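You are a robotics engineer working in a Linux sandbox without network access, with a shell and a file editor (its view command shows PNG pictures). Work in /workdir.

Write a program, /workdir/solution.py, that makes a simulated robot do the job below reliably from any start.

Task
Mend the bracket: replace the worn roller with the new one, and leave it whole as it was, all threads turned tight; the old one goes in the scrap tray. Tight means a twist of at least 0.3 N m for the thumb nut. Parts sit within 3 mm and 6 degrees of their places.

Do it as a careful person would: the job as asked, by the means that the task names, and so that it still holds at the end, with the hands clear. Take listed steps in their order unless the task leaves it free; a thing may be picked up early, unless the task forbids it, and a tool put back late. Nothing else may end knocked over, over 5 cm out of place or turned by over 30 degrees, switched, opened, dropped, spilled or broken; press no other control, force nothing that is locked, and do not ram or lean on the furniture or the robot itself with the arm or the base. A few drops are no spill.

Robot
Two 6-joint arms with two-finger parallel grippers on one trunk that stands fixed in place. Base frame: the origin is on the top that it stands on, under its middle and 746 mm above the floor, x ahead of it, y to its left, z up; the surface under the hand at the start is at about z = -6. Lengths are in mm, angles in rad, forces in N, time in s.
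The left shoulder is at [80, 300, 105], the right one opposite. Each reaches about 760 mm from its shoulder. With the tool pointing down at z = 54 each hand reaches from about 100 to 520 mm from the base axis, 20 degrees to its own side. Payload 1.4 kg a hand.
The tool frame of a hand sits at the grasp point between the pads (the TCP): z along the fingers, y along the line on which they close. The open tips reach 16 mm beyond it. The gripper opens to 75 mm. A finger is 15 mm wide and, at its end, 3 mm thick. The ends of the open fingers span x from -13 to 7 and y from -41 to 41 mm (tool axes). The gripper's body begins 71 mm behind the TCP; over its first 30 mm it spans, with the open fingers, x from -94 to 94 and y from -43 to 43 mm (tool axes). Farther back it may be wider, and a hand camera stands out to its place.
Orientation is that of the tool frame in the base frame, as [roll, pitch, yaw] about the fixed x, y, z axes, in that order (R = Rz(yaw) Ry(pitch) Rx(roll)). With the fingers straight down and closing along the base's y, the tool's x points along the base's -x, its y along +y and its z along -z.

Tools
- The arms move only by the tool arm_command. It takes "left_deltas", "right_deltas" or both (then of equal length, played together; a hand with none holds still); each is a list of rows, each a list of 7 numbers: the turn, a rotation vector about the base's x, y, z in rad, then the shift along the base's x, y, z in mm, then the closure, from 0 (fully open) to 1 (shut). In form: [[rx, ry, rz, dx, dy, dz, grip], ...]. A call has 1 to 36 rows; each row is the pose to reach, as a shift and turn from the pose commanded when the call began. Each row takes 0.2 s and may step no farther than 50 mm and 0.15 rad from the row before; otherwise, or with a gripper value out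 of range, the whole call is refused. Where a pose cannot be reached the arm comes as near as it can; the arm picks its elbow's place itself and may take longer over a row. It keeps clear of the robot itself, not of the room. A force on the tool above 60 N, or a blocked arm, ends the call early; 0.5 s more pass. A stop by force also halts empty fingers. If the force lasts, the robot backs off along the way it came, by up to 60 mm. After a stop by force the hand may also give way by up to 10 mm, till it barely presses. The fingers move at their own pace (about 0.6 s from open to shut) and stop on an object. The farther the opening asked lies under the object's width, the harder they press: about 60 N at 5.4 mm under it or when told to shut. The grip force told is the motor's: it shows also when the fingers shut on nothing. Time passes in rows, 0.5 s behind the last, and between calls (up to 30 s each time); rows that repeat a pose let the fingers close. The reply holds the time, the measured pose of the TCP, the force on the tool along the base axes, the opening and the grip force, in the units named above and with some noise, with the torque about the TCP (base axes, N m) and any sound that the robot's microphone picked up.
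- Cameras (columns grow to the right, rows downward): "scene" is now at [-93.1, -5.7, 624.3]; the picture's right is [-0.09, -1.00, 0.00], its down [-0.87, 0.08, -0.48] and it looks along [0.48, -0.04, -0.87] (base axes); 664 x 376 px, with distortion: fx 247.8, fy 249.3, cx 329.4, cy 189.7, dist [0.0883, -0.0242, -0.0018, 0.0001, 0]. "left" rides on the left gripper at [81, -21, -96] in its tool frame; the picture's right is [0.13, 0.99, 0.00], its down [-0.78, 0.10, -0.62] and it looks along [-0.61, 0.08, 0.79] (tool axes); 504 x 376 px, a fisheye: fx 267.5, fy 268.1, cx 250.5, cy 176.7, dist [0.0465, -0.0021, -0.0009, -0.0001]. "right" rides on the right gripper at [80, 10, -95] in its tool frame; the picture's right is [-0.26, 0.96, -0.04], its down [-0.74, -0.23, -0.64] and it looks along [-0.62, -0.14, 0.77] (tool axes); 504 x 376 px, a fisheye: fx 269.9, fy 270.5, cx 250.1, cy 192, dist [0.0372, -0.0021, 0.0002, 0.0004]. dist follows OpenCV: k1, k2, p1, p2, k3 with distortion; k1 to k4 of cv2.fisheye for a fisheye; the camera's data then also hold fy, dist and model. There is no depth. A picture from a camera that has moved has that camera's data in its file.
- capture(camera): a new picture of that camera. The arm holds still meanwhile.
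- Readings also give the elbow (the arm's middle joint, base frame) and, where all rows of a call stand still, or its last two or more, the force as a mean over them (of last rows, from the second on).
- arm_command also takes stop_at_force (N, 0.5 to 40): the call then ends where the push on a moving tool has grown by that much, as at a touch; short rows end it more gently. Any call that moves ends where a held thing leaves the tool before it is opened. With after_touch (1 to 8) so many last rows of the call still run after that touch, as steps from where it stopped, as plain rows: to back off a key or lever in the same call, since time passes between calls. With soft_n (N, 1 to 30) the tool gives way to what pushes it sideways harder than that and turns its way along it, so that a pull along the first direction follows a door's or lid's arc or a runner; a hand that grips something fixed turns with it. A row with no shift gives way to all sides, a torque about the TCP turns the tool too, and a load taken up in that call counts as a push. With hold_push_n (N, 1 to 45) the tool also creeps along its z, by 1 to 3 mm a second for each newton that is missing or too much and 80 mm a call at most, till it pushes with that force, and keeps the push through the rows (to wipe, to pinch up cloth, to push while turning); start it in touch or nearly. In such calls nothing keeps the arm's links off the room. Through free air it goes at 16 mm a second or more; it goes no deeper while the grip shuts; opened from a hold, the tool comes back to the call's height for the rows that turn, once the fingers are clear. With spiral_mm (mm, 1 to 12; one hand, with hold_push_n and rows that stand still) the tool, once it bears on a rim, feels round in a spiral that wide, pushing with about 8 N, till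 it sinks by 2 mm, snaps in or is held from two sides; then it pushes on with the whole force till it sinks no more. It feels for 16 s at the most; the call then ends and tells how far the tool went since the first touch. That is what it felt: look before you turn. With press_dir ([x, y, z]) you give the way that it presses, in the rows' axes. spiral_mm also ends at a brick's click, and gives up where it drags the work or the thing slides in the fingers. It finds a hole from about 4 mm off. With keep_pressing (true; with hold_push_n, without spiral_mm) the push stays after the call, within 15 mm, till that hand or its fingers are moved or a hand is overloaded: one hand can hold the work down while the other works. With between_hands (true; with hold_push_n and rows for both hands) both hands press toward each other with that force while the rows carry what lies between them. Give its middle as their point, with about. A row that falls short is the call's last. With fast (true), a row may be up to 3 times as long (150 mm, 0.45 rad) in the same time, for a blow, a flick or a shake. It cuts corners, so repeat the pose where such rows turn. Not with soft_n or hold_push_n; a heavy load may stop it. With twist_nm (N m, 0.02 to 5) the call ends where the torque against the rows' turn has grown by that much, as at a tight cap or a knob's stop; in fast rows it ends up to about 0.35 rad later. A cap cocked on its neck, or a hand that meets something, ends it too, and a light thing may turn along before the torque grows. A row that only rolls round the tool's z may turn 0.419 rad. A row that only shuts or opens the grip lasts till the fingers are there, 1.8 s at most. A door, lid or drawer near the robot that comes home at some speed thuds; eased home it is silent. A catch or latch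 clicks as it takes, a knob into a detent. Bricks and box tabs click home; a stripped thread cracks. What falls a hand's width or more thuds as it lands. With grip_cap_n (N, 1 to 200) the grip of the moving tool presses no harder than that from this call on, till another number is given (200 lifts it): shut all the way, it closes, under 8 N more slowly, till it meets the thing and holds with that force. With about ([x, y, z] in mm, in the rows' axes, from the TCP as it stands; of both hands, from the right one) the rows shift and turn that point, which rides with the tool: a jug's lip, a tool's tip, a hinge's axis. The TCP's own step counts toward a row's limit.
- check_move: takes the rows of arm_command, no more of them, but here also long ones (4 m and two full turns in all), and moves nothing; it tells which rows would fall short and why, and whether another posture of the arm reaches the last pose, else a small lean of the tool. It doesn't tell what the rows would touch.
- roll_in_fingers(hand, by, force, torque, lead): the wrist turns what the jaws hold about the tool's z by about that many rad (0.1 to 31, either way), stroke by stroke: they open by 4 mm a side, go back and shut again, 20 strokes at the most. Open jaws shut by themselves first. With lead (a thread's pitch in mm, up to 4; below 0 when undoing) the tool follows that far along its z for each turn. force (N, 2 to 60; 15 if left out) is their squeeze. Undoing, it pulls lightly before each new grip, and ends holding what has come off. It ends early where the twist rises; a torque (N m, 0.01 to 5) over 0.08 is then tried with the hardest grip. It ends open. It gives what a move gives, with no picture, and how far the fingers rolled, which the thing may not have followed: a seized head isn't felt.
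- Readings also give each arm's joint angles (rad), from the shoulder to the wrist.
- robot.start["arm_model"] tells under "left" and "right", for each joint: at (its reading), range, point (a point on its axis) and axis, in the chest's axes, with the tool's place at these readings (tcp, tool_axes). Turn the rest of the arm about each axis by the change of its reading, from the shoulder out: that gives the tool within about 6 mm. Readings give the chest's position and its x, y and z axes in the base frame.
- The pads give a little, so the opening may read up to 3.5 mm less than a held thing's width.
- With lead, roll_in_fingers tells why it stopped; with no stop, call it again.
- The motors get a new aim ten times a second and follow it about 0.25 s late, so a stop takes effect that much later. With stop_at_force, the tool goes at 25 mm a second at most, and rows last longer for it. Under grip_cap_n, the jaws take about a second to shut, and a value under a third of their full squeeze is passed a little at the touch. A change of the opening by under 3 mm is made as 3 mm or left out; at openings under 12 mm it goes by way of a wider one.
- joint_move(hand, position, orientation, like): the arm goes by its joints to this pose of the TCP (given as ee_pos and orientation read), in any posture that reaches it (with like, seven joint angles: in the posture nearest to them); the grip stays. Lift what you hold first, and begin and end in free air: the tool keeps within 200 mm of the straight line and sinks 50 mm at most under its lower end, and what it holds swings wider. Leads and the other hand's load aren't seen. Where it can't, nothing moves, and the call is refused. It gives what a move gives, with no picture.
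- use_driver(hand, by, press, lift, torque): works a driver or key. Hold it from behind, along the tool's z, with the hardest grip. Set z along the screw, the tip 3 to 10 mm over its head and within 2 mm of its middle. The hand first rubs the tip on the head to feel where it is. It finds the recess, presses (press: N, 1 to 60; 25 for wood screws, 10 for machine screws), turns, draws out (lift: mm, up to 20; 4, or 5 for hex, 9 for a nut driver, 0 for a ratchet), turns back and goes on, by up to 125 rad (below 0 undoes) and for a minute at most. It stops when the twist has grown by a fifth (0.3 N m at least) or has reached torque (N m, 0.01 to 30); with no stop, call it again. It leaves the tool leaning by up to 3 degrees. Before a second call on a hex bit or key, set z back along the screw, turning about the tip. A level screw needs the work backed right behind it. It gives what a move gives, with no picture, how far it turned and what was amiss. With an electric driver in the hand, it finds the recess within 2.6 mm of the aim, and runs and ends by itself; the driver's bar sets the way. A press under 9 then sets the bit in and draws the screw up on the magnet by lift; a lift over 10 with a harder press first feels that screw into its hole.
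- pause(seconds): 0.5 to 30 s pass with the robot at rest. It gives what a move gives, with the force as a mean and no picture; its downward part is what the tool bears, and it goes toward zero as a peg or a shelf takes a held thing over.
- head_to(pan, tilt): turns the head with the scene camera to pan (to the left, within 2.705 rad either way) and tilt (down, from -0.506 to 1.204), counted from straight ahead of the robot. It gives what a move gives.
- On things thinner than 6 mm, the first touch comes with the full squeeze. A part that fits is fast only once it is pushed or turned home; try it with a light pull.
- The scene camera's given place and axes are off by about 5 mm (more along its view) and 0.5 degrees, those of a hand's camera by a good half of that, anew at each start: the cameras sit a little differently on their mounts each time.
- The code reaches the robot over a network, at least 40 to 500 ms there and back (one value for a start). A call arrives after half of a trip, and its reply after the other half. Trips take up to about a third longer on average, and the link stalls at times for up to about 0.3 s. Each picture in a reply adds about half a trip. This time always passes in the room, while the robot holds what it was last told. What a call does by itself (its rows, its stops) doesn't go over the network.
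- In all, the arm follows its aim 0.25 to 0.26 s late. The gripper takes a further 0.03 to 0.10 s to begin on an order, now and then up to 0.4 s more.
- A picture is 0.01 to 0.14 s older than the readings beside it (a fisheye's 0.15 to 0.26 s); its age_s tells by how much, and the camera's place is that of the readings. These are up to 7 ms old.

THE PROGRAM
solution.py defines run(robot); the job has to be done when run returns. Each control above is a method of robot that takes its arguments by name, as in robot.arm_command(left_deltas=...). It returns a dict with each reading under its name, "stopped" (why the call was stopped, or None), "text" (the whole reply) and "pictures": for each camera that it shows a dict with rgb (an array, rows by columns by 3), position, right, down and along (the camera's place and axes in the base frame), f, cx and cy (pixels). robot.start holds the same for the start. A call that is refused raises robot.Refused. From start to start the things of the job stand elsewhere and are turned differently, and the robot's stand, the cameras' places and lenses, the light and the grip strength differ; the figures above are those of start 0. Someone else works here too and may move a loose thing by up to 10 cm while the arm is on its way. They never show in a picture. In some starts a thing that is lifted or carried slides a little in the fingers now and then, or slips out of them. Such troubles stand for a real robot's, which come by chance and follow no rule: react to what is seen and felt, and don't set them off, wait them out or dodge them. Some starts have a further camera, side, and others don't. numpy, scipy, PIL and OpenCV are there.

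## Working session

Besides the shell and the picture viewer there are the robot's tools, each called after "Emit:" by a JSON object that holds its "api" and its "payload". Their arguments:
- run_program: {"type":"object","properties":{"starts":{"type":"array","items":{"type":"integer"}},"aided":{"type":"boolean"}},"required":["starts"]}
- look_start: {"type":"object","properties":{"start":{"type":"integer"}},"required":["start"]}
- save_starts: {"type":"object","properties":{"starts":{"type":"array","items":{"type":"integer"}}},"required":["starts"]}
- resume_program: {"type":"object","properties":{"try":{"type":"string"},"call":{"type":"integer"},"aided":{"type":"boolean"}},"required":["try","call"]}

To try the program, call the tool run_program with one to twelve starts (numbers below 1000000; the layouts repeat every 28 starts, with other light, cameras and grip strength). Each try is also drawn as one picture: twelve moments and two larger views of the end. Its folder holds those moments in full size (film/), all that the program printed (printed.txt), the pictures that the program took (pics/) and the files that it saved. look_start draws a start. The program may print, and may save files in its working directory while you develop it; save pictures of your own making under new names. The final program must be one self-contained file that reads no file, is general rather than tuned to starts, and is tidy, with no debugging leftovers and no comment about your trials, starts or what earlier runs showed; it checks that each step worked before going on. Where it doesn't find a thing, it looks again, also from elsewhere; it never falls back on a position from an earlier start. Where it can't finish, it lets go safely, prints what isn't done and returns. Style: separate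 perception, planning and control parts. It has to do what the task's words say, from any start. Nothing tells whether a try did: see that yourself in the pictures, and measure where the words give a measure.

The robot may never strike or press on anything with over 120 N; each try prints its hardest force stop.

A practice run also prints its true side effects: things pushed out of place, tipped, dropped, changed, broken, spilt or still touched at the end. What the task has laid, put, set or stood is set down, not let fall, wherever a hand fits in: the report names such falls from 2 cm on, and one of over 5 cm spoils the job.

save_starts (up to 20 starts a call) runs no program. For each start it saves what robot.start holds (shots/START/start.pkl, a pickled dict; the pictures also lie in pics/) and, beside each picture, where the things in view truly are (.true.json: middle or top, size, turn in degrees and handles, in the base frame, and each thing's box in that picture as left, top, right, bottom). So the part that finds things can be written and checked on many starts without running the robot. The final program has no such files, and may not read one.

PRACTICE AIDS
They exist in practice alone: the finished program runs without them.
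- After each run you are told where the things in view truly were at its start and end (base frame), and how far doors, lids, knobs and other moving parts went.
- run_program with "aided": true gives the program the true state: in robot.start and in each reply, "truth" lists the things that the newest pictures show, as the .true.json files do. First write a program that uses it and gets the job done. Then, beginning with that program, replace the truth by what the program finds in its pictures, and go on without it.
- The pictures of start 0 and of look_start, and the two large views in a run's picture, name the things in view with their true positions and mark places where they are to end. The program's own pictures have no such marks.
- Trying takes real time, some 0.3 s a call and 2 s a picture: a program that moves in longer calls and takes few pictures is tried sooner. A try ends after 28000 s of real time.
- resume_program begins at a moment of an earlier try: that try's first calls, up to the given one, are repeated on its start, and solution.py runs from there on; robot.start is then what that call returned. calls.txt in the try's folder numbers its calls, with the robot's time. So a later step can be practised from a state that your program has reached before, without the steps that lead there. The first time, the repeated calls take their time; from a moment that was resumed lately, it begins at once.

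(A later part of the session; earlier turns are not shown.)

```bash
cd /workdir && cat src/h_plan.py
```

```text
# ======================================================================================
# Planning
# ======================================================================================

POINTING_DOWN = np.diag([-1.0, 1.0, -1.0, 1.0])
TO_TIPS = pose_of((0, 0, TIP))
KNUCKLE = (-94, 0, -90)  # where the gripper's body stands out farthest, in the tool frame
HOVER = POST_TOP + 6  # the height of a part's underside when it is lined up with its post
CARRY = 130.0  # the height at which anything passes over the bracket
PRESS_OPENING = 14.0
DRAWN_IN = 190.0  # how far from its foot a hand swings where little room is known
SMALL_LEANS = (0.0, 0.08, 0.16, 0.24, 0.32, 0.4, 0.48, -0.12)
ALL_LEANS = SMALL_LEANS + (-0.3, 0.6, 0.7, 0.8)


def hand_pose(tips, heading, lean=0.0):
    """The tool's pose with its fingertips at a point, facing a heading, the fingers tipped ahead by lean."""
    return flat_pose(tips[0], tips[1], heading, tips[2]) @ pose_of(turn=(0, -lean, 0)) @ POINTING_DOWN @ inv(TO_TIPS)


def tips_of(tool):
    return tool[:3, 3] + TIP * tool[:3, 2]


def heading_of(tool):
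    return bearing(np.cross(tool[:3, 1], UP))


def lean_of(tool):
    return np.arctan2(tool[:3, 2] @ along(heading_of(tool)), -tool[2, 2])


def drawn_in(arm, outward, radius=DRAWN_IN):
    """A pose high over the table and near the arm's foot, swung away from the other arm by an angle."""
    swing = outward * np.sign(arm.foot[1])
    return hand_pose(arm.foot + along(swing) * radius + UP * 180, swing)


def gap_between(balls, others):
    return (cdist(balls[0], others[0]) - balls[1][:, None] - others[1]).min()


def hand_balls(opening, mount):
    """Centres and radii of balls that fill the fingers, the gripper's body and its camera, in the tool frame."""
    balls = [(*mount[:3, 3] - 8 * mount[:3, 2], 24), (40, 0, -110, 22), (-44, 0, -135, 36), (-44, 0, -180, 40)]
    balls += [(x, y, -92, 21) for x in (-73, -44, -13) for y in (-28, 0, 28)]
    for z in (14, 7, -2, -12, -25, -40, -58):
        rear, front, inner, outer = (np.interp(-z, -FINGER[:, 4], column) for column in FINGER.T[:4])
        radius = max(2, (outer - inner) / 2)
        balls += [(x, side * (opening / 2 + outer - radius), z, radius)
                  for x in np.linspace(rear + radius, front - radius, 4) for side in (1, -1)]
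    return np.array(balls)[:, :3], np.array(balls)[:, 3]


class Planner:
    """Chooses grasps, places to lay parts aside and a way to hold the plate down.

    A grasp is the tool's pose in the part's frame.
    """

    def __init__(self, scene):
        self.scene = scene
        self.failed_presses = []

    def worker_and_helper(self):
        posts = [self.scene.on_bracket(x, 0)[:3, 3] for x in (-POST_X, POST_X)]
        return sorted(self.scene.arms, key=lambda arm: max(norm(post - arm.foot) for post in posts))

    @staticmethod
    def view(arm, point, height, roll):
        """A hand pose that shows a point on the table."""
        facing, distance = bearing(point - arm.foot), norm((point - arm.foot)[:2])
        beyond = max(0, distance - 420)
        tips = arm.foot + along(facing) * np.clip(distance, 200, 420) + UP * height
        return hand_pose(tips, facing + roll / (1 + beyond / 80), min(0.45, beyond / 300))

    def bracket_views(self, arm):
        """Hand poses that show the bracket from several sides and with the wrist at several angles."""
        for x, height, roll in ((0, 145, 0), (70, 150, -0.8), (60, 138, 0.7), (-70, 150, 1.1), (-80, 138, -0.6)):
            yield self.view(arm, self.scene.on_bracket(x, 0)[:3, 3], height, roll)

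    def views_of(self, arm, point):
        """Hand poses, clear of tall things, that show a place from several sides."""
        room, back = self.scene.room(), -along(bearing(point - arm.foot))
        for roll in (0, 1.2, -1.2):
            tools = (self.view(arm, point + back * short, 140, roll) for short in (20, 60, 100))
            yield from itertools.islice((tool for tool in tools if at_cells(room, apply(tool, KNUCKLE)) > 0
                                         and tips_of(tool)[0] > 0 and arm.may_go(tool)), 1)

    def has_room(self, arm, outward, radius):
        """Whether the table is known to be free of tall things under the hand, at these swings and out to a radius."""
        points = [tips_of(drawn_in(arm, swing, far)) for swing in outward for far in range(200, int(radius) + 120, 20)]
        return at_cells(self.scene.room(), np.array(points)).min() > 0

    def swing_radius(self, arm):
        return next((radius for radius in (290, 240) if self.has_room(arm, np.linspace(-1.1, 0, 23), radius)), DRAWN_IN)

    def table_views(self, arm, radius):
        for outward in (-1.2, -0.4, 0.4, 1.2) if radius == DRAWN_IN else (0.7, 0.0, -0.7):
            if (radius == DRAWN_IN and outward < 1) or outward == 0 or self.has_room(arm, [outward], radius):
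                yield drawn_in(arm, outward, radius)

    def clearance(self, arm, tool, opening, but=None):
        """How far the hand stays from the table and the things on it."""
        centres, radii = hand_balls(opening, self.scene.calibration.mounts[arm.side])
        centres = apply(tool, centres)
        model = self.scene.bracket_model(but) + self.scene.loose_model(but, held=False)
        gaps = np.minimum(gap_to(model, self.scene.size, centres), np.where(radii > 10, centres[:, 2], 1000))
        return (gaps - radii).min()

    def grasp_of(self, kind, turn, lean):
        return hand_pose(kind.grip_point * self.scene.size + UP * 3 * abs(lean), turn, lean)

    @staticmethod
    def rolls(limit=1.8):
        return sorted(np.linspace(-limit, limit, 13), key=abs)

    def turns(self, arm, kind, pose):
        """The headings, in a part's frame, from which it can be gripped."""
        if kind.is_round:
            return bearing(pose[:3, 3] - arm.foot) - yaw_of(pose) + np.array(self.rolls())
        return [np.pi, 0.0]

    def setting(self, arm, kind, grasp, pose, limit=1.8):
        """The pose, turned if the part is round, in which the arm best holds it there; and its misfit."""
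        options = [pose]
        if kind.is_round:
            yaw = bearing(pose[:3, 3] - arm.foot) - heading_of(grasp)
            options = [flat_pose(*pose[:2, 3], yaw + roll, pose[2, 3]) for roll in self.rolls(limit)]
        best = (pose, np.inf)
        for option in options:
            best = min(best, (option, arm.misfit(option @ grasp)), key=lambda pair: pair[1])
            if best[1] == 0:
                break
        return best

    def post_grasp(self, arm, part):
        """A grasp with which a part can be drawn straight up off its post."""
        seat, hover = self.scene.seat(part), self.scene.on_bracket(part.post, HOVER)
        grasps = [self.grasp_of(part.kind, turn, lean) for lean in SMALL_LEANS
                  for turn in self.turns(arm, part.kind, seat)[:7]]
        return min(grasps, key=lambda grasp: arm.misfit(hover @ grasp) + arm.misfit(seat @ grasp))

    def suits(self, arm, part, onward):
        """Whether an arm holds a part so that it can bring it to a pose."""
        return part.holder is arm and not part.is_askew and abs(lean_of(inv(part.grip))) < 0.55 and \
            self.setting(arm, part.kind, inv(part.grip), onward)[1] < 0.2

    def upright_grasps(self, arm, part, onward):
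        """Costs and grasps with which the arm can also hold the part at the onward pose, if there is one."""
        @functools.cache
        def misfit(turn, lean):
            return 0 if onward is None else self.setting(arm, kind, self.grasp_of(kind, turn, lean), onward, 1.0)[1]
        kind = part.kind
        for lean in ALL_LEANS if onward is None else SMALL_LEANS:
            for rank, turn in enumerate(self.turns(arm, kind, part.pose)):
                strain = misfit(0 if kind.is_round else turn, lean)
                if strain < 0.15:
                    yield 20 * strain + abs(lean) + rank / 40, self.grasp_of(kind, turn, lean)

    def righting_grasps(self, arm, part):
        """Costs and grasps on a round part that has tipped over; the best come most nearly from its top."""
        pose, on_side = part.pose, abs(part.pose[2, 2]) < 0.5
        middle = apply(pose, part.kind.middle * self.scene.size)
        facing, rolls = (bearing(pose[:3, 2]), (0, np.pi)) if on_side else (bearing(middle - arm.foot), self.rolls())
        for roll, lean in itertools.product(rolls, (0.7, -0.7, 0.55, -0.55) + (0,) * int(on_side)):
            grasp = inv(pose) @ hand_pose(middle, facing + roll, lean) @ pose_of(3 * UP)
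            yield abs(lean_of(grasp)), grasp

    def table_grasp(self, arm, part, onward=None):
        """A free grasp on a loose part, or None."""
        room, options = self.scene.room(), []
        if is_upright(part.pose):
            grasps = self.upright_grasps(arm, part, onward)
        else:
            grasps = self.righting_grasps(arm, part) if onward is None else []
        for cost, grasp in grasps:
            tool = part.pose @ grasp
            crowding = max(0, 30 - at_cells(room, apply(tool, KNUCKLE)))
            clearance = self.clearance(arm, tool, min(FULL_OPENING, part.kind.width + 14), part)
            if clearance > 1:
                options.append((cost + crowding / 100 + 1 / min(clearance, 12), grasp))
        for _, grasp in sorted(options, key=score_of):
            if arm.misfit(part.pose @ grasp) == 0 and arm.may_go(raised(part.pose @ grasp, 40), part.pose @ grasp):
                return grasp
        return None

    def ways_to_turn(self, arm, nut):
        """Costs, pairs of a lean and of how far the hand rolls to either side, and the poses that these take."""
        seat, hover = self.scene.seat(nut), self.scene.on_bracket(nut.post, HOVER)
        facing = bearing(hover[:3, 3] - arm.foot) - yaw_of(hover)
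        for sweep in (1.6, 1.3, 1.0, 0.7):
            options = []
            for lean in SMALL_LEANS:
                grasps = [self.grasp_of(NUT, facing + roll, lean) for roll in np.linspace(-sweep, sweep, 7)]
                cost = 800 * max(arm.misfit(hover @ grasp) for grasp in grasps) + 60 * abs(lean) + 40 / sweep
                options.append((cost, (lean, sweep), [pose @ grasp for grasp in grasps for pose in (hover, seat)]))
            yield min(options, key=score_of)

    def ways_to_pull(self, arm, part):
        """Costs, grasps with which to pull a part off, and the poses that these take."""
        seat, hover = self.scene.seat(part), self.scene.on_bracket(part.post, HOVER)
        for turn in self.turns(arm, part.kind, seat):
            grasps = [self.grasp_of(part.kind, turn, lean) for lean in SMALL_LEANS[:-1]]
            misfit, grasp = min(((arm.misfit(hover @ grasp), grasp) for grasp in grasps), key=score_of)
            yield 300 * misfit, grasp, [raised(seat, rise) @ grasp for rise in (75, 50, 25, 0)]

    def lie(self, part):
        """How to set a held part down, with its grip over the origin: as nearly upright as the hand can lean,
        or else on its side. Also the wrist's rolls, the best first."""
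        grasp, centred = inv(part.grip), flat_pose(-part.kind.grip_point[0] * self.scene.size, 0)
        lean = lean_of(grasp)
        if abs(lean) < 0.83:
            return centred, self.rolls(1.5)[:5 if part.kind.is_round else None]
        hand_lean = np.clip(lean - np.sign(lean) * np.pi / 2 * (abs(lean) > 1.1), -0.65, 0.65)
        return pose_of(turn=grasp[:3, 1] * (lean - hand_lean)) @ centred, self.rolls(1.5)[::-1]

    def parking(self, arm, part, taker, shunned=None):
        """A free place on the table for a held part, from where the taker can pick it up again."""
        scene, kind, grasp = self.scene, part.kind, inv(part.grip)
        lie, rolls = self.lie(part)
        bare, room = ndimage.distance_transform_edt(ndimage.binary_closing(scene.bare), CELL), scene.room()
        model = scene.bracket_model()[:1] + scene.loose_model(held=False)
        free = np.minimum(bare + 8, gap_to(model, scene.size, GRID))
        spots = GRID[::4, ::4][free[::4, ::4] > 22 + kind.width / 2]
        for hand in (arm, taker):
            way = spots - hand.foot
            spots = spots[(np.abs(norm(way, axis=1) - 315) < 125) & (way[:, 0] > 0)]
        costs = norm(spots - scene.on_bracket(part.post, 0)[:3, 3], axis=1) / 2
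        costs += sum(2 * np.maximum(0, norm(spots - hand.foot, axis=1) - 300) for hand in (arm, taker))
        costs += 3 * np.maximum(0, 60 - at_cells(room, spots))
        if shunned is not None:
            costs -= norm(spots - shunned.foot, axis=1).clip(0, 650)
        for spot, roll in itertools.product(spots[np.argsort(costs)], rolls):
            yaw = bearing(spot - arm.foot) + roll - heading_of(grasp)
            pose = kind.resting(flat_pose(*spot[:2], yaw) @ lie, scene.size)
            tool = pose @ grasp
            if at_cells(free, apply(pose, kind.hull * scene.size)).min() > 22 and \
                    at_cells(room, apply(tool, KNUCKLE)) > 10 and \
                    self.clearance(arm, tool, kind.width + 14, part) > 14 and \
                    arm.misfit(tool) == 0 and arm.may_go(raised(tool, 40), tool):
                return pose
        raise Trouble(f"there is no free place for the {part.name}")

    def presses(self, arm, part):
        """Costs, poses in which the fingertips hold the plate down for work on a part, and their balls."""
        scene, room = self.scene, self.scene.room()
        obstacles = [(POSTS, scene.calibration.bracket)] + scene.bracket_model()[1:] + scene.loose_model()
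        fingers = np.vstack(hand_pieces(PRESS_OPENING)[1:])
        hand, widths = hand_balls(PRESS_OPENING, scene.calibration.mounts[arm.side])
        places = {138: 0, 48: 8, 10: 11} if part.kind is RING else dict.fromkeys((138, 48, -48, -138), 0)
        for x, y, veer, lean, roll in itertools.product(places, (-44, -34, 0, 34, 44), (-0.5, 0, 0.5),
                                                        (0.3, 0.5, 0.7, 0.85, 1.0), (-1.5, -0.8, 0, 0.8, 1.5)):
            point = scene.on_bracket(x * np.sign(part.post), PLATE_TOP, y)[:3, 3]
            tool = hand_pose(point, bearing(point - arm.foot) + veer, lean) @ flat_pose(0, 0, roll)
            tool = pose_of(point - min(apply(tool, fingers), key=lambda corner: corner[2])) @ tool
            centres = apply(tool, hand)
            over_plate = np.where(widths > 10, centres[:, 2] - point[2], 1000)
            clearance = (np.minimum(gap_to(obstacles, scene.size, centres), over_plate) - widths).min()
            if clearance > 5 and arm.misfit(tool) == 0:
                centres, radii = arm.balls(tool, PRESS_OPENING)
                crowding = (radii - at_cells(room, centres))[norm(centres - point, axis=1) < 250].max()
                cost = places[x] + abs(y) / 8 + 10 * abs(veer) + 3 * abs(roll) + 25 * lean
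                cost += 40 * sum(norm(tool - other) < 15 for other in self.failed_presses)
                yield cost + max(0, crowding) / 3 + 2 * max(0, 14 - clearance), tool, (centres, radii)

    def hold(self, worker, helper, part):
        """A way to work on a part, with the worker's rest and poses and the pose in which the helper presses."""
        def balls(arm, tools, opening=FULL_OPENING):
            return [np.concatenate(column) for column in zip(*(arm.balls(tool, opening) for tool in tools))]

        @functools.cache
        def route(number, outward):
            rest, tools = drawn_in(worker, outward), ways[number][2]
            return balls(worker, [tool for end in (0, -1) for tool in worker.arc(rest, worker.overhead(tools[end]))[::2]])
        ways = list((self.ways_to_turn if part.kind is NUT else self.ways_to_pull)(worker, part))
        presses, options = list(self.presses(helper, part)), []
        for number, (cost, _, tools) in enumerate(ways):
            at_work = balls(worker, tools)
            gaps = [gap_between(at_work, pressing) for _, _, pressing in presses]
            options += [(cost + more + max(0, 30 - gap), number, press, pressing)
                        for gap, (more, press, pressing) in zip(gaps, presses) if gap > 8]
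        for (_, number, press, pressing), outward in itertools.product(sorted(options, key=score_of), (0.0, 0.4, 0.8)):
            (_, way, tools), rest = ways[number], drawn_in(worker, outward)
            above = [raised(press, CARRY), raised(press, CARRY / 2)]
            closer = pose_of(8 * (along(bearing(tips_of(tools[0]) - apply(press, -100 * UP))) + UP)) @ press
            if gap_between(route(number, outward), pressing) > 8 and \
                    gap_between(worker.balls(rest), balls(helper, above)) > 30 and \
                    worker.may_go_beside(rest, tools, closer):
                return way, rest, tools, press
        raise Trouble("the plate can't be held down")
```

```bash
cd /workdir && cat src/m_arm.py
```

```text
# ======================================================================================
# Control: one arm
# ======================================================================================

class Arm:
    """Moves one hand to true poses and keeps track of what its motors were last told."""

    ROW_SHIFT, ROW_TURN, ROWS = 40.0, 0.14, 36
    JOINT_MARGIN = 0.025
    STIFFNESS = np.array([80.0, 80.0, 80.0, 10.0, 10.0, 5.0])  # N m / rad

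    def __init__(self, robot, side, calibration):
        self.robot, self.side, self.calibration = robot, side, calibration
        self.chain = calibration.chains[side]
        self.foot = self.chain.foot
        self.stated_mount = inv(self.chain.rest_tool) @ stated_pose(robot.start["pictures"][side])
        self._read(robot.start)
        self.aim, self.asked_opening = self.angles, self.opening
        self.goal, self.trim, self.usual_trim = self.tool, np.zeros(6), np.zeros(6)
        self.rest, self.swing_radius = drawn_in(self, 0.0), DRAWN_IN
        self.load, self.sounds, self.other, self.fell_short = None, "", None, False

    def _read(self, reply):
        def reading(name):
            return reply[f"{self.side}_{name}"]
        pose = pose_of(reading("ee_pos"), Rotation.from_euler("xyz", reading("orientation")).as_rotvec())
        coarse = np.array(reading("joint angles"))[JOINTS]
        fine = self.chain.inverse(pose, coarse)
        self.angles = coarse if fine is None else fine
        self.opening, self.squeeze, self.twist = reading("opening"), reading("grip_force"), reading("torque")[2]

    @property
    def tool(self):
        return self.calibration.tool(self.side, self.angles)

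    def picture(self):
        picture = self.robot.capture(camera=self.side)["pictures"][self.side]
        self.angles = self.chain.inverse(stated_pose(picture) @ inv(self.stated_mount), self.angles)
        return picture

    def reach(self, tool):
        """Joint readings for a true tool pose, leant outward about the fingertips as far as the wrist needs."""
        axis = np.cross(along(bearing(tips_of(tool) - self.foot)), UP)
        lean, angles = 0.0, None
        while lean < 1.3:
            angles = self.calibration.angles_for(self.side, turned(tool, axis * lean, tips_of(tool)), angles)
            excess = 0.3 if angles is None else angles[3] - self.chain.limits[3, 1] + self.JOINT_MARGIN
            if excess < 0.003:
                return angles
            lean += excess / 3
        raise Trouble("a pose is out of the arm's reach")

    def misfit(self, tool):
        """By how much a pose would take a joint too near to its limit."""
        angles = self.calibration.angles_for(self.side, tool)
        return 9.0 if angles is None else max(0.0, 2 * self.JOINT_MARGIN - self.chain.slack(angles))

    def _accepts(self, tools, others=()):
        try:
            rows = self._rows(map(self.reach, tools))
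            rows.update(self.other._rows(map(self.other.reach, others)) if others else {})
        except Trouble:
            return False
        return "every row is in reach" in self.robot.check_move(**rows)["text"]

    def _route(self, tool):
        return [self.goal] + self.arc(self.overhead(self.goal), self.overhead(tool))[::5]

    def may_go(self, *tools):
        """Whether the robot takes these poses, and the way to them, to be clear of itself."""
        return self._accepts(self._route(tools[0]) + list(tools))

    def may_go_beside(self, rest, tools, other_tool):
        """The same, once the other hand has gone to a pose while this one waits at a rest."""
        route = self.other._route(other_tool) + [other_tool]
        return self._accepts([rest] * len(route) + tools, route + [other_tool] * len(tools))

    def balls(self, tool=None, opening=None):
        """Centres and radii of balls that cover the hand and the arm, as they are or with the tool at a pose."""
        angles = self.angles if tool is None else self.reach(tool)
        centres, radii = hand_balls(opening or self.opening, self.calibration.mounts[self.side])
        pivots = self.chain.forward(angles)[1]
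        links = np.vstack([np.linspace(a, b, 9) for a, b in zip(pivots[:3], pivots[1:])])
        return (np.vstack([apply(self.calibration.tool(self.side, angles), centres), links]),
                np.r_[radii, np.full(len(links), 42.0)])

    def _rows(self, steps):
        origin, rows, last = self.chain.forward(self.aim)[0], [], np.zeros(3)
        closure = float(np.clip(1 - self.asked_opening / FULL_OPENING, 0, 1))
        for angles in steps:
            pose = self.chain.forward(angles)[0]
            turn = turn_between(origin, pose)
            last = turn * (1 - 2 * np.pi / norm(turn)) if norm(turn - last) > np.pi else turn
            rows.append(np.r_[last, (pose - origin)[:3, 3], closure].tolist())
        return {f"{self.side}_deltas": rows}

    def _steps(self, stops, pace):
        """Joint readings, one for each row, that lead through the stops."""
        steps = [self.aim]
        for angles in stops:
            for count in itertools.count(1):
                between = np.linspace(steps[-1], angles, count + 1)
                poses = [self.chain.forward(a)[0] for a in between]
                moves = np.array([six_of(inv(a) @ b) for a, b in zip(poses, poses[1:])]).reshape(-1, 2, 3)
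                if (norm(moves, axis=2) / pace <= [self.ROW_SHIFT, self.ROW_TURN]).all():
                    break
            steps += list(between[1:])
        return steps[1:]

    def _command(self, steps, options):
        """Makes one call of the robot, and tells why it was stopped."""
        reply = self.robot.arm_command(**self._rows(steps), **options)
        self._read(reply)
        self.other._read(reply)
        self.calibration.arm_moved(self.side)
        self.sounds += "".join(line for line in reply["text"].splitlines() if line.startswith("heard"))
        self.aim, self.fell_short, part = steps[-1], "out of reach" in reply["text"], self.load
        if reply["stopped"]:  # both hands are now commanded to where they are
            self.aim, self.other.aim = self.angles, self.other.angles
        if part and (self.squeeze < 0.35 or self.opening < part.span * self.calibration.size - 7):
            self.goal = self.tool
            part.lose(self.tool @ part.grip)
            self.let_go()
            raise Trouble(f"the {part.name} slipped out of the fingers")
        return reply["stopped"] or ""

    def play(self, stops, **options):
        """Goes through a list of joint readings. Tells whether a twist ended it."""
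        steps = list(np.clip(stops, *self.chain.limits.T))
        while steps:
            steps = self._steps(steps, 2.2 if options.get("fast") else 1)
            stop, done = self._command(steps[:self.ROWS], options), self.ROWS
            if "left the tool" in stop:  # this is also told of a soft part that only gives way
                done = max(1, int(re.search(r"\d+", stop)[0]) - 1)
            elif stop:
                self.goal = self.tool
                if "twist" in stop or "torque" in stop:
                    return True
                raise Trouble(f"the {self.side} arm was {stop}")
            steps = steps[done:]
        return False

    def follow(self, tools, opening=None, **options):
        self.asked_opening = self.asked_opening if opening is None else opening
        stops = [self.reach(pose_of(self.trim[:3]) @ turned(tool, self.trim[3:], tips_of(tool))) for tool in tools]
        self.goal = tools[-1]
        twisted = self.play(stops, **options)
        if self.fell_short and np.abs(self.aim - self.angles).max() > 0.08:
            self.goal = self.tool
            self.play([self.angles])
            raise Trouble(f"the {self.side} arm falls short of its goal")
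        return twisted

    @staticmethod
    def line(start, end, step):
        shift, turn = tips_of(end) - tips_of(start), turn_between(start, end)
        count = int(max(norm(shift) / step, norm(turn) / 0.12)) + 1
        return [pose_of(shift * share) @ turned(start, turn * share, tips_of(start))
                for share in np.linspace(0, 1, count + 1)[1:]]

    def arc(self, start, end):
        """A way round the arm's foot, drawn in for a wide swing, that keeps the wrist's roll in its range."""
        def polar(tool):
            tips = tips_of(tool) - self.foot
            swing, heading = bearing(tips), heading_of(tool)
            slant = rotation(-UP * swing) @ turn_between(hand_pose(tips, heading), tool)
            return np.r_[norm(tips[:2]), swing, tips[2], wrap(heading - swing), slant]
        corners = [polar(start), polar(end)]
        if abs(corners[1][1] - corners[0][1]) > 0.45:
            radius = max(self.swing_radius, 240 * bool(self.load and not self.load.kind.is_round))
            corners[1:1] = [np.r_[min(corner[0], radius), corner[1:4], corner[4:] / 3] for corner in corners]
        tools = []
        for first, last in zip(corners, corners[1:]):
            change = last - first
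            count = np.ceil(max(norm(change[:3] * [1, max(first[0], last[0]), 1]) / 28,
                                norm([change[1] + change[3], *change[4:]]) / 0.125))
            for radius, swing, height, roll, *slant in np.linspace(first, last, int(count) + 1)[1:]:
                tips = self.foot + along(swing) * radius + UP * height
                tools.append(turned(hand_pose(tips, swing + roll), rotation(UP * swing) @ slant, tips))
        return tools

    def move(self, tool, step=10.0, opening=None):
        """Goes straight to a pose, by about step mm a row."""
        self.trim = (self.trim + self.usual_trim) / 2
        self.follow(self.line(self.goal, tool, step), opening)

    def overhead(self, tool):
        """The pose straight above this one at which the hand and its load pass over the bracket."""
        lowest = tips_of(tool)[2]
        if self.load:
            lowest = min(lowest, apply(tool @ self.load.grip, self.load.kind.hull * self.calibration.size)[:, 2].min())
        return raised(tool, max(0.0, CARRY - lowest))

    def travel(self, tool, opening=None):
        """Goes up, across and down to a pose."""
        up, over = self.overhead(self.goal), self.overhead(tool)
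        if opening is not None and (up - self.goal)[2, 3] > 30:
            self.move(up, 20)
        self.trim = self.usual_trim
        self.follow(self.line(self.goal, up, 20) + self.arc(up, over) + self.line(over, tool, 18) + [tool], opening)
        if not self.load and self.aim[3] > max(self.angles[3] + 0.03, self.chain.limits[3, 1] - 0.05):
            self.chain.limits[3, 1] = max(self.angles[3] + 0.005, 1.4)  # the wrist has met its stop early
        self.settle(8.0)

    def settle(self, tolerance, lever=0.0):
        """Trims the command till the hand rests near its goal. A lever makes its attitude count as well."""
        goal = self.calibration.tool(self.side, self.reach(self.goal))
        limit = np.array([4, 4, 6, 0.02, 0.02, 0.02])
        for last in (False, False, False, True):
            miss = np.r_[tips_of(goal) - tips_of(self.tool), turn_between(self.tool, goal)]
            self.usual_trim = 0.8 * self.usual_trim + 0.2 * np.clip(self.trim + miss, -limit, limit)
            if last or norm(miss * [1, 1, 0.8, lever / 3, lever / 3, lever]) < tolerance:
                break
            self.trim = np.clip(self.trim + 0.7 * miss, -2 * limit, 2 * limit)
            self.follow([self.goal])
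        if norm(miss[:3]) > 10:
            self.goal = self.tool
            raise Trouble(f"something is in the {self.side} hand's way")

    def lead_for(self, force, torque=(0, 0, 0)):
        """How far the motors' aim must lead the soft joints for the fingertips to exert a force and a torque."""
        tool, pivots, axes = self.chain.forward(self.angles)
        return (axes * (np.cross(tips_of(tool) - pivots, force) / 1000 + torque)).sum(1) / self.STIFFNESS

    def shut(self, squeeze, opening):
        self.asked_opening = max(0.0, opening)
        self.play([self.aim], grip_cap_n=squeeze)

    def open(self, opening):
        self.asked_opening = opening
        self.play([self.aim])

    def let_go(self):
        part, self.load = self.load, None
        part.holder = None
        self.open(part.kind.width + 12)
```

```bash
cd /workdir && sed -n 1,300p src/n_job.py
```

```text
# ======================================================================================
# Control: handling the parts
# ======================================================================================

class Handler:
    """Finds, picks up, lays down, takes off and fits single parts."""

    def __init__(self, robot):
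        calibration = Calibration(robot.start)
        self.arms = [Arm(robot, side, calibration) for side in ("right", "left")]
        self.worker, self.helper = self.arms
        self.worker.other, self.helper.other = self.helper, self.worker
        self.scene = Scene(robot, calibration, self.arms)
        self.planner = Planner(self.scene)
        self.holding = False

    def go_to_rest(self, arm):
        if norm(arm.goal - arm.rest) > 1:
            arm.travel(arm.rest, None if arm.load else FULL_OPENING)

    def make_way(self, arm):
        """Takes the other arm back to its rest, unless it holds the plate."""
        if not self.holding:
            self.go_to_rest(arm.other)

    def look_from(self, arm, tool):
        self.make_way(arm)
        arm.travel(tool, None if arm.load else FULL_OPENING)
        return self.scene.chart_table(self.scene.photo(arm))

    def look_around(self):
        """Photos from the fixed cameras, then from each hand in turn, near and far."""
        yield from map(self.scene.chart_table, self.scene.fixed_photos())
        for radius, arm in itertools.product((DRAWN_IN, 315), (self.worker, self.helper)):
            for tool in self.planner.table_views(arm, radius):
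                yield self.look_from(arm, tool)
            yield from map(self.scene.chart_table, self.scene.fixed_photos())

    def look_at(self, point):
        """Photos of a place from close by."""
        arm = min(self.arms, key=lambda arm: norm(point - arm.foot) - 150 * (arm is self.worker))
        self.make_way(arm)
        for tool in self.planner.views_of(arm, point):
            yield self.look_from(arm, tool)

    def look_at_bracket(self, arm):
        photo = self.scene.look_at_bracket(arm)
        if not photo:
            any(map(self.scene.follow_bracket, self.scene.fixed_photos()))
            raise Trouble("the bracket isn't where it was")
        return photo

    def hover(self, arm, aim, opening=None):
        """Goes to a pose that aim() gives by the bracket's place, till a look confirms that place."""
        for _ in range(4):
            arm.travel(aim(), opening)
            photo = self.look_at_bracket(arm)
            if norm(tips_of(aim()) - tips_of(arm.tool)) < 10:
                break
        return photo

    def look_at_post(self, part):
        """Notes how high a part stands on its post, if it is there."""
        arm, scene = self.worker, self.scene
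        self.make_way(arm)
        grasp, part.rise = self.planner.post_grasp(arm, part), part.rise or UNSEATED
        photo = self.hover(arm, lambda: arm.overhead(scene.seat(part) @ grasp), FULL_OPENING)
        rise = scene.height_over_seat(part, photo)
        part.rise = None if rise is None else rise * (rise > 2.7)

    def search(self, part):
        """Finds a loose part: near where it was lost, or wherever a patch of its colour shows from afar."""
        scene, visited = self.scene, []

        def is_at(point):
            if point is None or len(visited) > 6 or any(norm((point - other)[:2]) < 60 for other in visited):
                return False
            visited.append(point)
            return any(scene.spot(part, photo) for photo in self.look_at(point))

        def shows(photo):
            leads = (photo.on_level(pixel, level) for pixel, level, _ in scene.hints(part, photo))
            return scene.spot(part, photo) or any(map(is_at, list(leads)[:2]))
        if not (is_at(part.last_at) or any(map(shows, self.look_around()))):
            part.decoys.clear()
            part.lose(scene.seat(part))
            raise Trouble(f"the {part.name} can't be found")

    def grip(self, arm, part, squeeze=None):
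        """Settles the open fingers round a part, shuts them and notes how it sits in them."""
        kind, size, pose = part.kind, self.scene.size, self.scene.pose(part)
        for more in (0.0, 0.5, 1.0):
            arm.settle(1.5 if kind is NUT else 1.0)
            span = kind.span(inv(pose) @ arm.tool) * size
            arm.shut(squeeze or kind.squeeze, span - kind.give - more)
            grasp = inv(pose) @ arm.tool
            height = tips_of(grasp)[2]
            too_low = part.rise is not None and height < 0.5
            too_high = is_upright(pose) and height > kind.body_top * size - 2.2
            if not (too_low or too_high) and -5.5 < arm.opening - span < 2.5 and arm.squeeze > 1:
                return part.take(arm, kind.pinched(grasp, size))
            arm.open(kind.width + 14)
        part.lose(pose)
        raise Trouble(f"the fingers missed the {part.name}")

    def release(self, part, pose=None, rise=None):
        part.pose, part.rise, part.last_at = pose, rise, self.scene.pose(part)[:3, 3]
        part.holder.let_go()

    def pick_up(self, arm, part, onward=None):
        """Picks up a loose part, following it if it has been moved. False if no grasp serves."""
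        scene, kind = self.scene, part.kind
        for _ in range(6):
            if part.pose is None:
                self.search(part)
            self.make_way(arm)
            planned, grasp = part.pose, self.planner.table_grasp(arm, part, onward)
            if grasp is None:
                return False
            arm.travel(raised(planned @ grasp, 70), FULL_OPENING)
            if not scene.spot(part, scene.photo(arm)):
                part.decoys.append(planned[:3, 3])
                part.lose(planned)
            elif is_near(part.pose, planned, 8):
                planned, tool = part.pose, part.pose @ grasp
                top = apply(planned, kind.body_hull * scene.size)[:, 2].max()
                arm.move(raised(tool, top + 8 - tips_of(tool)[2]), 12, kind.width + 14)
                arm.settle(2.0)
                if scene.spot(part, scene.photo(arm)) and is_near(part.pose, planned, 6):
                    arm.move(part.pose @ inv(planned) @ arm.goal)
                    arm.move(part.pose @ grasp, 5)
                    self.grip(arm, part)
                    arm.move(raised(arm.goal, 20), 7)
                    return True
        raise Trouble(f"the {part.name} isn't where it was seen")

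    def set_down(self, part, pose):
        """Lowers a held part till it bears on what is under the pose, lets it go and sees that it stays."""
        arm, scene, kind = part.holder, self.scene, part.kind
        arm.move(raised(pose, 18) @ inv(part.grip), 18)
        scene.gauge(part, scene.photo(arm))
        arm.move(raised(pose, 7) @ inv(part.grip), 6)
        arm.settle(2.0)
        for depth in (4, 7, 10):
            arm.move(raised(pose, -depth) @ inv(part.grip), 3)
            if scene.pose(part)[2, 3] > pose[2, 3] - depth + 1.5:
                break
        rest = scene.pose(part)
        level = apply(rest, kind.hull * scene.size)[:, 2].min()
        arm.move(raised(arm.goal, 2))
        self.release(part, kind.resting(levelled(rest), scene.size, level) if is_upright(rest) else rest)
        arm.move(raised(arm.goal, 45), 12)
        if not scene.spot(part, scene.photo(arm)):
            part.lose(rest)
            raise Trouble(f"the {part.name} didn't stay where it was put")

    def lay_aside(self, part, taker=None):
        """Sets a held part down on a free place of the table."""
        arm, scene = part.holder, self.scene
        self.make_way(arm)
        for _ in range(5):
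            pose = self.planner.parking(arm, part, taker or arm, None if taker else self.helper)
            arm.travel(arm.overhead(pose @ inv(part.grip)))
            if scene.is_free(part.kind, pose, scene.photo(arm)):
                return self.set_down(part, pose)
        raise Trouble(f"there is no free place for the {part.name}")

    def fetch(self, arm, part, onward):
        """Gets a loose part into an arm's fingers, by way of other places on the table if need be."""
        for _ in range(6):
            if self.planner.suits(arm, part, onward):
                return
            if part.holder:
                self.lay_aside(part, arm)
            if not self.pick_up(arm, part, onward):
                hands = sorted(self.arms, key=lambda hand: norm(part.pose[:3, 3] - hand.foot))
                if not any(self.pick_up(hand, part) for hand in hands):
                    part.decoys.append(part.pose[:3, 3])
                    part.lose(part.pose)
                    break
        raise Trouble(f"the {part.name} is out of reach")

    def reach_down_to(self, part, grasp):
        """Puts the worker's open fingers round a part that is on its post."""
        arm, scene = self.worker, self.scene
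        self.hover(arm, lambda: scene.on_bracket(part.post, HOVER) @ grasp, part.kind.width + 14)
        arm.move(scene.on_bracket(part.post, HOVER) @ grasp)
        arm.settle(2.5)
        arm.move(scene.pose(part) @ grasp, 8)

    def height_of(self, part):
        """The height of a held part's underside at its higher hole, in the bracket's nominal size."""
        holes = [(x * self.scene.size, 0, 0) for x in part.kind.holes]
        return apply(self.scene.pose(part), holes)[:, 2].max() / self.scene.size

    def wiggle(self, part, sideways, down=0.0):
        """Pushes a held part round in circles, and swings a long one, so that it finds its way past an edge."""
        arm, twist = part.holder, sideways * np.ptp(part.kind.holes) / 2500
        centre = arm.aim + arm.lead_for(-UP * down)
        arm.play([centre + arm.lead_for(along(angle) * sideways, UP * twist * np.sin(angle * 0.75))
                  for angle in np.arange(16) * np.pi / 4] + [centre])

    def draw_off(self, part):
        """Draws a held part straight up off its post, without lifting the bracket along."""
        arm, size = part.holder, self.scene.size
        for _ in range(16):
            height = self.height_of(part)
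            if height > POST_TOP + 3:
                return
            lag = (arm.goal @ part.grip)[2, 3] - height * size
            arm.move(raised(arm.goal, 15 - lag), 4)
            if self.height_of(part) < height + 4:
                self.wiggle(part, 1.0)
        raise Trouble(f"the {part.name} sticks on its post")

    def take_off(self, part):
        self.make_way(self.worker)
        self.reach_down_to(part, self.planner.post_grasp(self.worker, part))
        self.grip(self.worker, part)
        self.draw_off(part)

    def line_up(self, part):
        """Brings a held part just over its post."""
        arm, scene = part.holder, self.scene
        self.make_way(arm)
        over = scene.on_bracket(part.post, HOVER)
        spin = inv(over) @ self.planner.setting(arm, part.kind, inv(part.grip), over, 1.0)[0]

        def aim(height=HOVER):
            return scene.on_bracket(part.post, height) @ spin @ inv(part.grip)
        photo = self.hover(arm, lambda: aim(HOVER + 8))
        if not scene.gauge(part, photo):
            part.is_askew = True
            raise Trouble(f"the {part.name} sits askew in the fingers")
        gone = scene.missing_under(part, photo)
        if gone:
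            gone.lose(scene.seat(gone))
            raise Trouble(f"the {gone.name} has left its post")
        arm.move(aim(), 4)
        scene.gauge(part, self.look_at_bracket(arm))
        arm.move(aim(POST_TOP + 3), 2)
        arm.settle(0.9, np.ptp(part.kind.holes) / 2)

    def slide_down(self, part, floor):
        """Slides a held part down its post to about the floor, working it past the edges on the way."""
        arm, size = part.holder, self.scene.size

        def push_to(height, below):
            """Lowers the part to a height and pushes on lightly. Tells whether it gets below the other height."""
            goal = raised(arm.goal, height * size - (arm.goal @ part.grip)[2, 3])
            if self.height_of(part) > height + 10:
                arm.move(raised(goal, 5), 5)
            arm.move(goal, 2)
            arm.play([arm.aim + arm.lead_for(-UP * force) for force in (0.7, 1.4, 2.0)])
            for sideways in (1.0, 1.5, 2.0, 2.5, 3.0):
                if self.height_of(part) < below:
                    break
                self.wiggle(part, sideways, 0.2)
            return self.height_of(part) < below
        edges = [edge for edge in (POST_TOP, PIN_TOP if part.kind is IDLER else SHANK_TOP)
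                 if floor < edge < self.height_of(part) + 2]
        if not (all(push_to(edge - 1.5, edge - 2.7) for edge in edges)
                and (push_to(floor - 1, floor + 2.5) or self.height_of(part) < floor + 6)):
            self.draw_off(part)
            raise Trouble(f"the {part.name} caught on its post")
        arm.move(raised(arm.goal, -1.5))

    def touch_plate(self, part):
        """Sets the helper's fingertips on the plate. Returns a way to work on the part that stays free."""
        helper, scene = self.helper, self.scene
        back = inv(scene.calibration.bracket)

        def now(tool, height=0.0):
            return raised(scene.calibration.bracket @ back @ tool, height)
        self.make_way(helper)
        way, self.worker.rest, tools, press = self.planner.hold(self.worker, helper, part)
        self.planner.failed_presses.append(press)
        self.make_way(helper)
        self.hover(helper, lambda: now(pose_of(-100 * press[:3, 2] * [1, 1, 0]) @ press, CARRY), FULL_OPENING)
        helper.move(now(press, CARRY), 20, PRESS_OPENING)
        helper.move(now(press, 25), 15)
        self.look_at_bracket(helper)
        helper.move(now(press, 8), 6)
        helper.settle(2.0)
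        if not self.worker.may_go(*map(now, tools)):
            raise Trouble("the hands would be in each other's way")
        helper.move(now(press, -3), 3)
        self.planner.failed_presses.pop()
        return way

    def bear_down(self):
        helper = self.helper
        helper.play([helper.aim + helper.lead_for(-UP * force) for force in np.linspace(0, HOLDING_FORCE, 9)])

    @contextlib.contextmanager
    def plate_held(self, part):
        """Has the helper press the plate down while the worker is at a part, and gives the way to work on it."""
        way, helper = self.touch_plate(part), self.helper
        self.bear_down()
        self.holding = True
```

```bash
cd /workdir && sed -n 300,600p src/n_job.py
```

```text
        self.holding = True
        try:
            yield way
        finally:
            self.holding = False
            self.get_clear(self.worker)
            self.go_to_rest(self.worker)
            self.ease_off(helper)
            self.go_to_rest(helper)

    def get_clear(self, arm):
        """Lets go of a held part that is still on its post."""
        part = arm.load
        if part and self.height_of(part) < POST_TOP - 2 and self.scene.over_plate(tips_of(arm.tool)):
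            self.release(part, rise=max(UNSEATED, self.height_of(part) - SEATS[NUT]) if part.kind is NUT else UNSEATED)

    def ease_off(self, arm):
        """Takes a push or a pull away by degrees."""
        arm.play(np.linspace(arm.aim, arm.reach(arm.goal), 7)[1:])

    def pull_off_ring(self, ring):
        """Pulls the ring off its tight seat while the helper holds the plate down."""
        arm = self.worker
        with self.plate_held(ring) as grasp:
            self.reach_down_to(ring, grasp)
            self.grip(arm, ring)
            unloaded, height = arm.aim, self.height_of(ring)
            for force in np.arange(3, 32, 2):
                arm.play([unloaded + arm.lead_for(UP * (force - less)) for less in (1, 0)])
                if self.height_of(ring) > height + 5:
                    break
            arm.goal = raised(arm.goal, (self.height_of(ring) - height) * self.scene.size)
            self.draw_off(ring)

    def press_on_ring(self, ring):
        """Pushes the ring home with the fingertips on its top, astride the post."""
        arm = self.worker
        top = self.scene.on_bracket(ring.post, SEATS[RING] + RING.height)[:3, 3]
        touch = pose_of(top - tips_of(arm.goal)) @ arm.goal
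        arm.move(raised(touch, 9))
        arm.open(17.0)
        arm.settle(1.0)
        arm.move(raised(touch, -2), 4)
        unloaded = arm.aim
        for force in np.arange(3, 53, 3):
            if "snap" in arm.sounds:
                break
            arm.play([unloaded + arm.lead_for(-UP * (force - less)) for less in (1.5, 0)])
        self.ease_off(arm)
        arm.move(raised(touch, 9))
        arm.open(RING.width + 12)
        if "snap" not in arm.sounds:
            raise Trouble("the retaining ring doesn't snap on")

    def turn_nut(self, nut, angle, step=0.13, lift=0.0, **options):
        """Turns the worker's hand about a nut's post, following the thread if it holds the nut."""
        arm, axis = self.worker, self.scene.seat(nut)[:3, 3]
        climb = THREAD_PITCH * self.scene.size / (2 * np.pi) if arm.load else 0.0
        tools = [raised(turned(arm.goal, UP * a, axis), climb * a) for a in np.linspace(0, angle, int(abs(angle) / step) + 2)]
        return arm.follow(tools[1:] + [raised(tools[-1], lift)], **options)

    def regrip_nut(self, nut, rise, heading, lean, squeeze):
        """Lets a nut go, turns the hand back to a heading and grips it anew."""
        arm, scene = self.worker, self.scene
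        self.release(nut, rise=rise)
        facing = bearing(scene.seat(nut)[:3, 3] - arm.foot)
        self.turn_nut(nut, wrap(heading - facing) - wrap(heading_of(arm.goal) - facing), 0.28, fast=True)
        self.look_at_bracket(arm)
        arm.move(scene.pose(nut) @ self.planner.grasp_of(NUT, heading - yaw_of(scene.pose(nut)), lean))
        self.grip(arm, nut, squeeze)

    def unscrew(self, nut):
        """Undoes a nut stroke by stroke till it follows a light pull."""
        arm, scene, rise = self.worker, self.scene, nut.rise
        with self.plate_held(nut) as (lean, sweep):
            start = bearing(scene.seat(nut)[:3, 3] - arm.foot) - sweep
            self.reach_down_to(nut, self.planner.grasp_of(NUT, start - yaw_of(scene.seat(nut)), lean))
            self.grip(arm, nut, 55)
            for stroke in range(int(25 / sweep)):
                height = self.height_of(nut)
                self.turn_nut(nut, 2 * sweep, 0.13 if stroke else 0.06, lift=7.5)
                if self.height_of(nut) > height + 3.3:
                    return self.draw_off(nut)
                arm.move(raised(arm.goal, -7.5))
                rise = min(rise + THREAD_PITCH * scene.size * sweep / np.pi, THREAD_LENGTH)
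                self.regrip_nut(nut, rise, start, lean, NUT.squeeze)
            raise Trouble("a thumb nut doesn't come off")

    def screw_on(self, nut, lean, sweep):
        """Runs a held nut down its thread, slowly near the end, and tightens it."""
        arm, scene = self.worker, self.scene
        facing = bearing(scene.seat(nut)[:3, 3] - arm.foot)
        climb = THREAD_PITCH * scene.size / (2 * np.pi)
        rise, drag = min(self.height_of(nut) - SEATS[NUT], THREAD_LENGTH) * scene.size, [0.05]
        for _ in range(int(25 / sweep)):
            angle = -sweep - wrap(heading_of(arm.goal) - facing)
            rise = max(rise + climb * angle, UNSEATED)
            if self.turn_nut(nut, angle, 0.13 if rise > 1.2 else 0.07, twist_nm=0.2):
                self.bear_down()
                self.regrip_nut(nut, rise, facing + 0.6, lean, 60)
                if self.tighten(nut, np.median(drag)):
                    return self.release(nut, rise=UNSEATED)
            drag.append(arm.twist)
            self.regrip_nut(nut, rise, facing + sweep, lean, NUT.squeeze)
        raise Trouble("a thumb nut doesn't get tight")

    def tighten(self, nut, drag):
        """Twists a held nut till it resists with the wanted torque beyond the wrist's own drag."""
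        arm, felt = self.worker, [0.0, 0.0]
        for _ in range(40):
            self.turn_nut(nut, -0.03)
            felt.append(arm.twist - drag)
            if np.mean(felt[-3:]) > NUT_TORQUE:
                return True
        return False


# ======================================================================================
# Control: the job
# ======================================================================================

HOLDING_FORCE = 16.0
NUT_TORQUE = 0.48
ATTEMPTS = 6


class Job(Handler):
    """The steps of the repair. Each can be begun again from whatever state a mishap has left."""

    def get_bearings(self):
        scene = self.scene
        start_photos = list(scene.fixed_photos(scene.robot.start["pictures"]))
        if not any(map(scene.find_bracket, itertools.chain(start_photos, self.look_around()))):
            raise Trouble("the bracket can't be found")
        self.worker, self.helper = self.planner.worker_and_helper()
        self.make_way(self.worker)
        photos = []
        for tool in self.planner.bracket_views(self.worker):
            self.worker.travel(tool, FULL_OPENING)
            photos += filter(None, [scene.look_at_bracket(self.worker, (0.01, 15, 50))])
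        if len(photos) < 3:
            raise Trouble("the hand camera doesn't show the bracket")
        self.post = scene.name_rollers(photos)
        photos = list(map(scene.chart_table, photos + start_photos))
        photos += itertools.islice(self.look_around(), 3 + 2 * len(scene.fixed_cameras))
        scene.tray = next((tray for tray in map(find_tray, photos[::-1]) if tray is not None), None)
        roller = scene.parts[ROLLER, self.post]
        if not any(scene.spot(roller, photo) for photo in photos[::-1]):
            self.search(roller)
        for arm in self.arms:
            arm.swing_radius = self.planner.swing_radius(arm)

    def track_down(self, part):
        """Frees the hands of other things and finds a part that has got lost; it may be on its post."""
        for arm in self.arms:
            if arm.load not in (None, part):
                self.lay_aside(arm.load)
        if self.scene.pose(part) is None and self.scene.over_plate(part.last_at):
            self.look_at_post(part)
        if self.scene.pose(part) is None:
            self.search(part)

    def remove(self, part):
        self.track_down(part)
        if part.rise is not None:
            {NUT: self.unscrew, RING: self.pull_off_ring}.get(part.kind, self.take_off)(part)
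        elif not part.holder:
            self.fetch(self.worker, part, self.scene.on_bracket(part.post, HOVER))
        self.lay_aside(part)

    def put_on_post(self, part):
        """Gets a part, that is held or already on its post, as far down as it slides."""
        if part.holder:
            self.line_up(part)
        else:
            self.reach_down_to(part, self.planner.post_grasp(self.worker, part))
            self.grip(self.worker, part)
        self.slide_down(part, SEATS[part.kind] + THREAD_LENGTH * (part.kind is NUT))

    def install(self, part):
        self.track_down(part)
        if part.rise is None:
            self.fetch(self.worker, part, self.scene.on_bracket(part.post, HOVER))
            self.worker.sounds = ""
        if part.kind is NUT:
            with self.plate_held(part) as strokes:
                self.put_on_post(part)
                self.screw_on(part, *strokes)
        else:
            self.put_on_post(part)
            self.release(part, rise=UNSEATED)
        if part.kind is RING:
            self.press_on_ring(part)
        self.look_at_post(part)
        if not part.seated:
            raise Trouble(f"the {part.name} isn't on its seat")

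    def build_up(self, parts):
        for part in parts:
            if not part.seated:
                self.install(part)

    def locate_tray(self):
        self.scene.tray = next((tray for tray in map(find_tray, self.look_around()) if tray is not None), None)
        if self.scene.tray is None:
            raise Trouble("the scrap tray can't be found")

    def lay_in_tray(self, part):
        scene = self.scene
        arm = min(self.arms, key=lambda arm: norm(scene.tray[:3, 3] - arm.foot))
        self.fetch(arm, part, raised(scene.tray, TRAY_FLOOR))
        for _ in range(3):
            self.make_way(arm)
            pose = self.planner.setting(arm, part.kind, inv(part.grip), raised(scene.tray, TRAY_FLOOR))[0]
            arm.travel(arm.overhead(pose @ inv(part.grip)))
            if scene.spot_tray(scene.photo(arm)) and norm((scene.tray - pose)[:2, 3]) < 25:
                pose[:2, 3] = scene.tray[:2, 3]
                arm.move(arm.overhead(pose @ inv(part.grip)))
                return self.set_down(part, pose)
            self.go_to_rest(arm)
            self.locate_tray()
        raise Trouble("the scrap tray isn't where it was seen")

    def scrap(self, part):
        if self.scene.tray is None:
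            self.locate_tray()
        self.track_down(part)
        if part.rise is not None:
            self.take_off(part)
        if not self.scene.in_tray(part):
            self.lay_in_tray(part)
        if not self.scene.in_tray(part):
            raise Trouble(f"the {part.name} isn't in the scrap tray")

    def withdraw(self):
        for arm in self.arms:
            self.go_to_rest(arm)

    def steps(self):
        """What is to be done after a first look: pairs of words and an action."""
        parts = self.scene.parts
        stack = [parts[kind, post] for kind in (NUT, BUSH) for post in (-POST_X, POST_X)]
        stack += [parts[IDLER, 0], parts[BRACE, 0], parts[SPACER, self.post], parts[RING, self.post]]
        steps = [(f"take off the {part.name}", functools.partial(self.remove, part)) for part in stack]
        steps += [("put the worn roller in the scrap tray", functools.partial(self.scrap, parts[WORN_ROLLER, self.post]))]
        stack = [parts[ROLLER, self.post]] + stack[::-1]
        steps += [(f"fit the {part.name}", functools.partial(self.build_up, stack[:number + 1]))
                  for number, part in enumerate(stack)]
        return steps + [("take the hands clear", self.withdraw)]

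    def attempt(self, words, action):
        for _ in range(ATTEMPTS):
            try:
                action()
                return True
            except (Trouble, self.scene.robot.Refused) as trouble:
                print(f"While trying to {words}: {trouble}")
        return False

    def give_up(self, undone):
        print("Not done:", "; ".join(undone))
        for arm in self.arms:
            self.attempt("lay down what is held", lambda: arm.load and self.lay_aside(arm.load))
        self.attempt("take the hands clear", self.withdraw)


def run(robot):
    job = Job(robot)
    if not job.attempt("find the things", job.get_bearings):
        return job.give_up(["the whole repair"])
    steps = job.steps()
    for number, (words, action) in enumerate(steps):
        if not job.attempt(words, action):
            return job.give_up([words for words, _ in steps[number:]])
    print("The roller is replaced and both thumb nuts are tight.")
```

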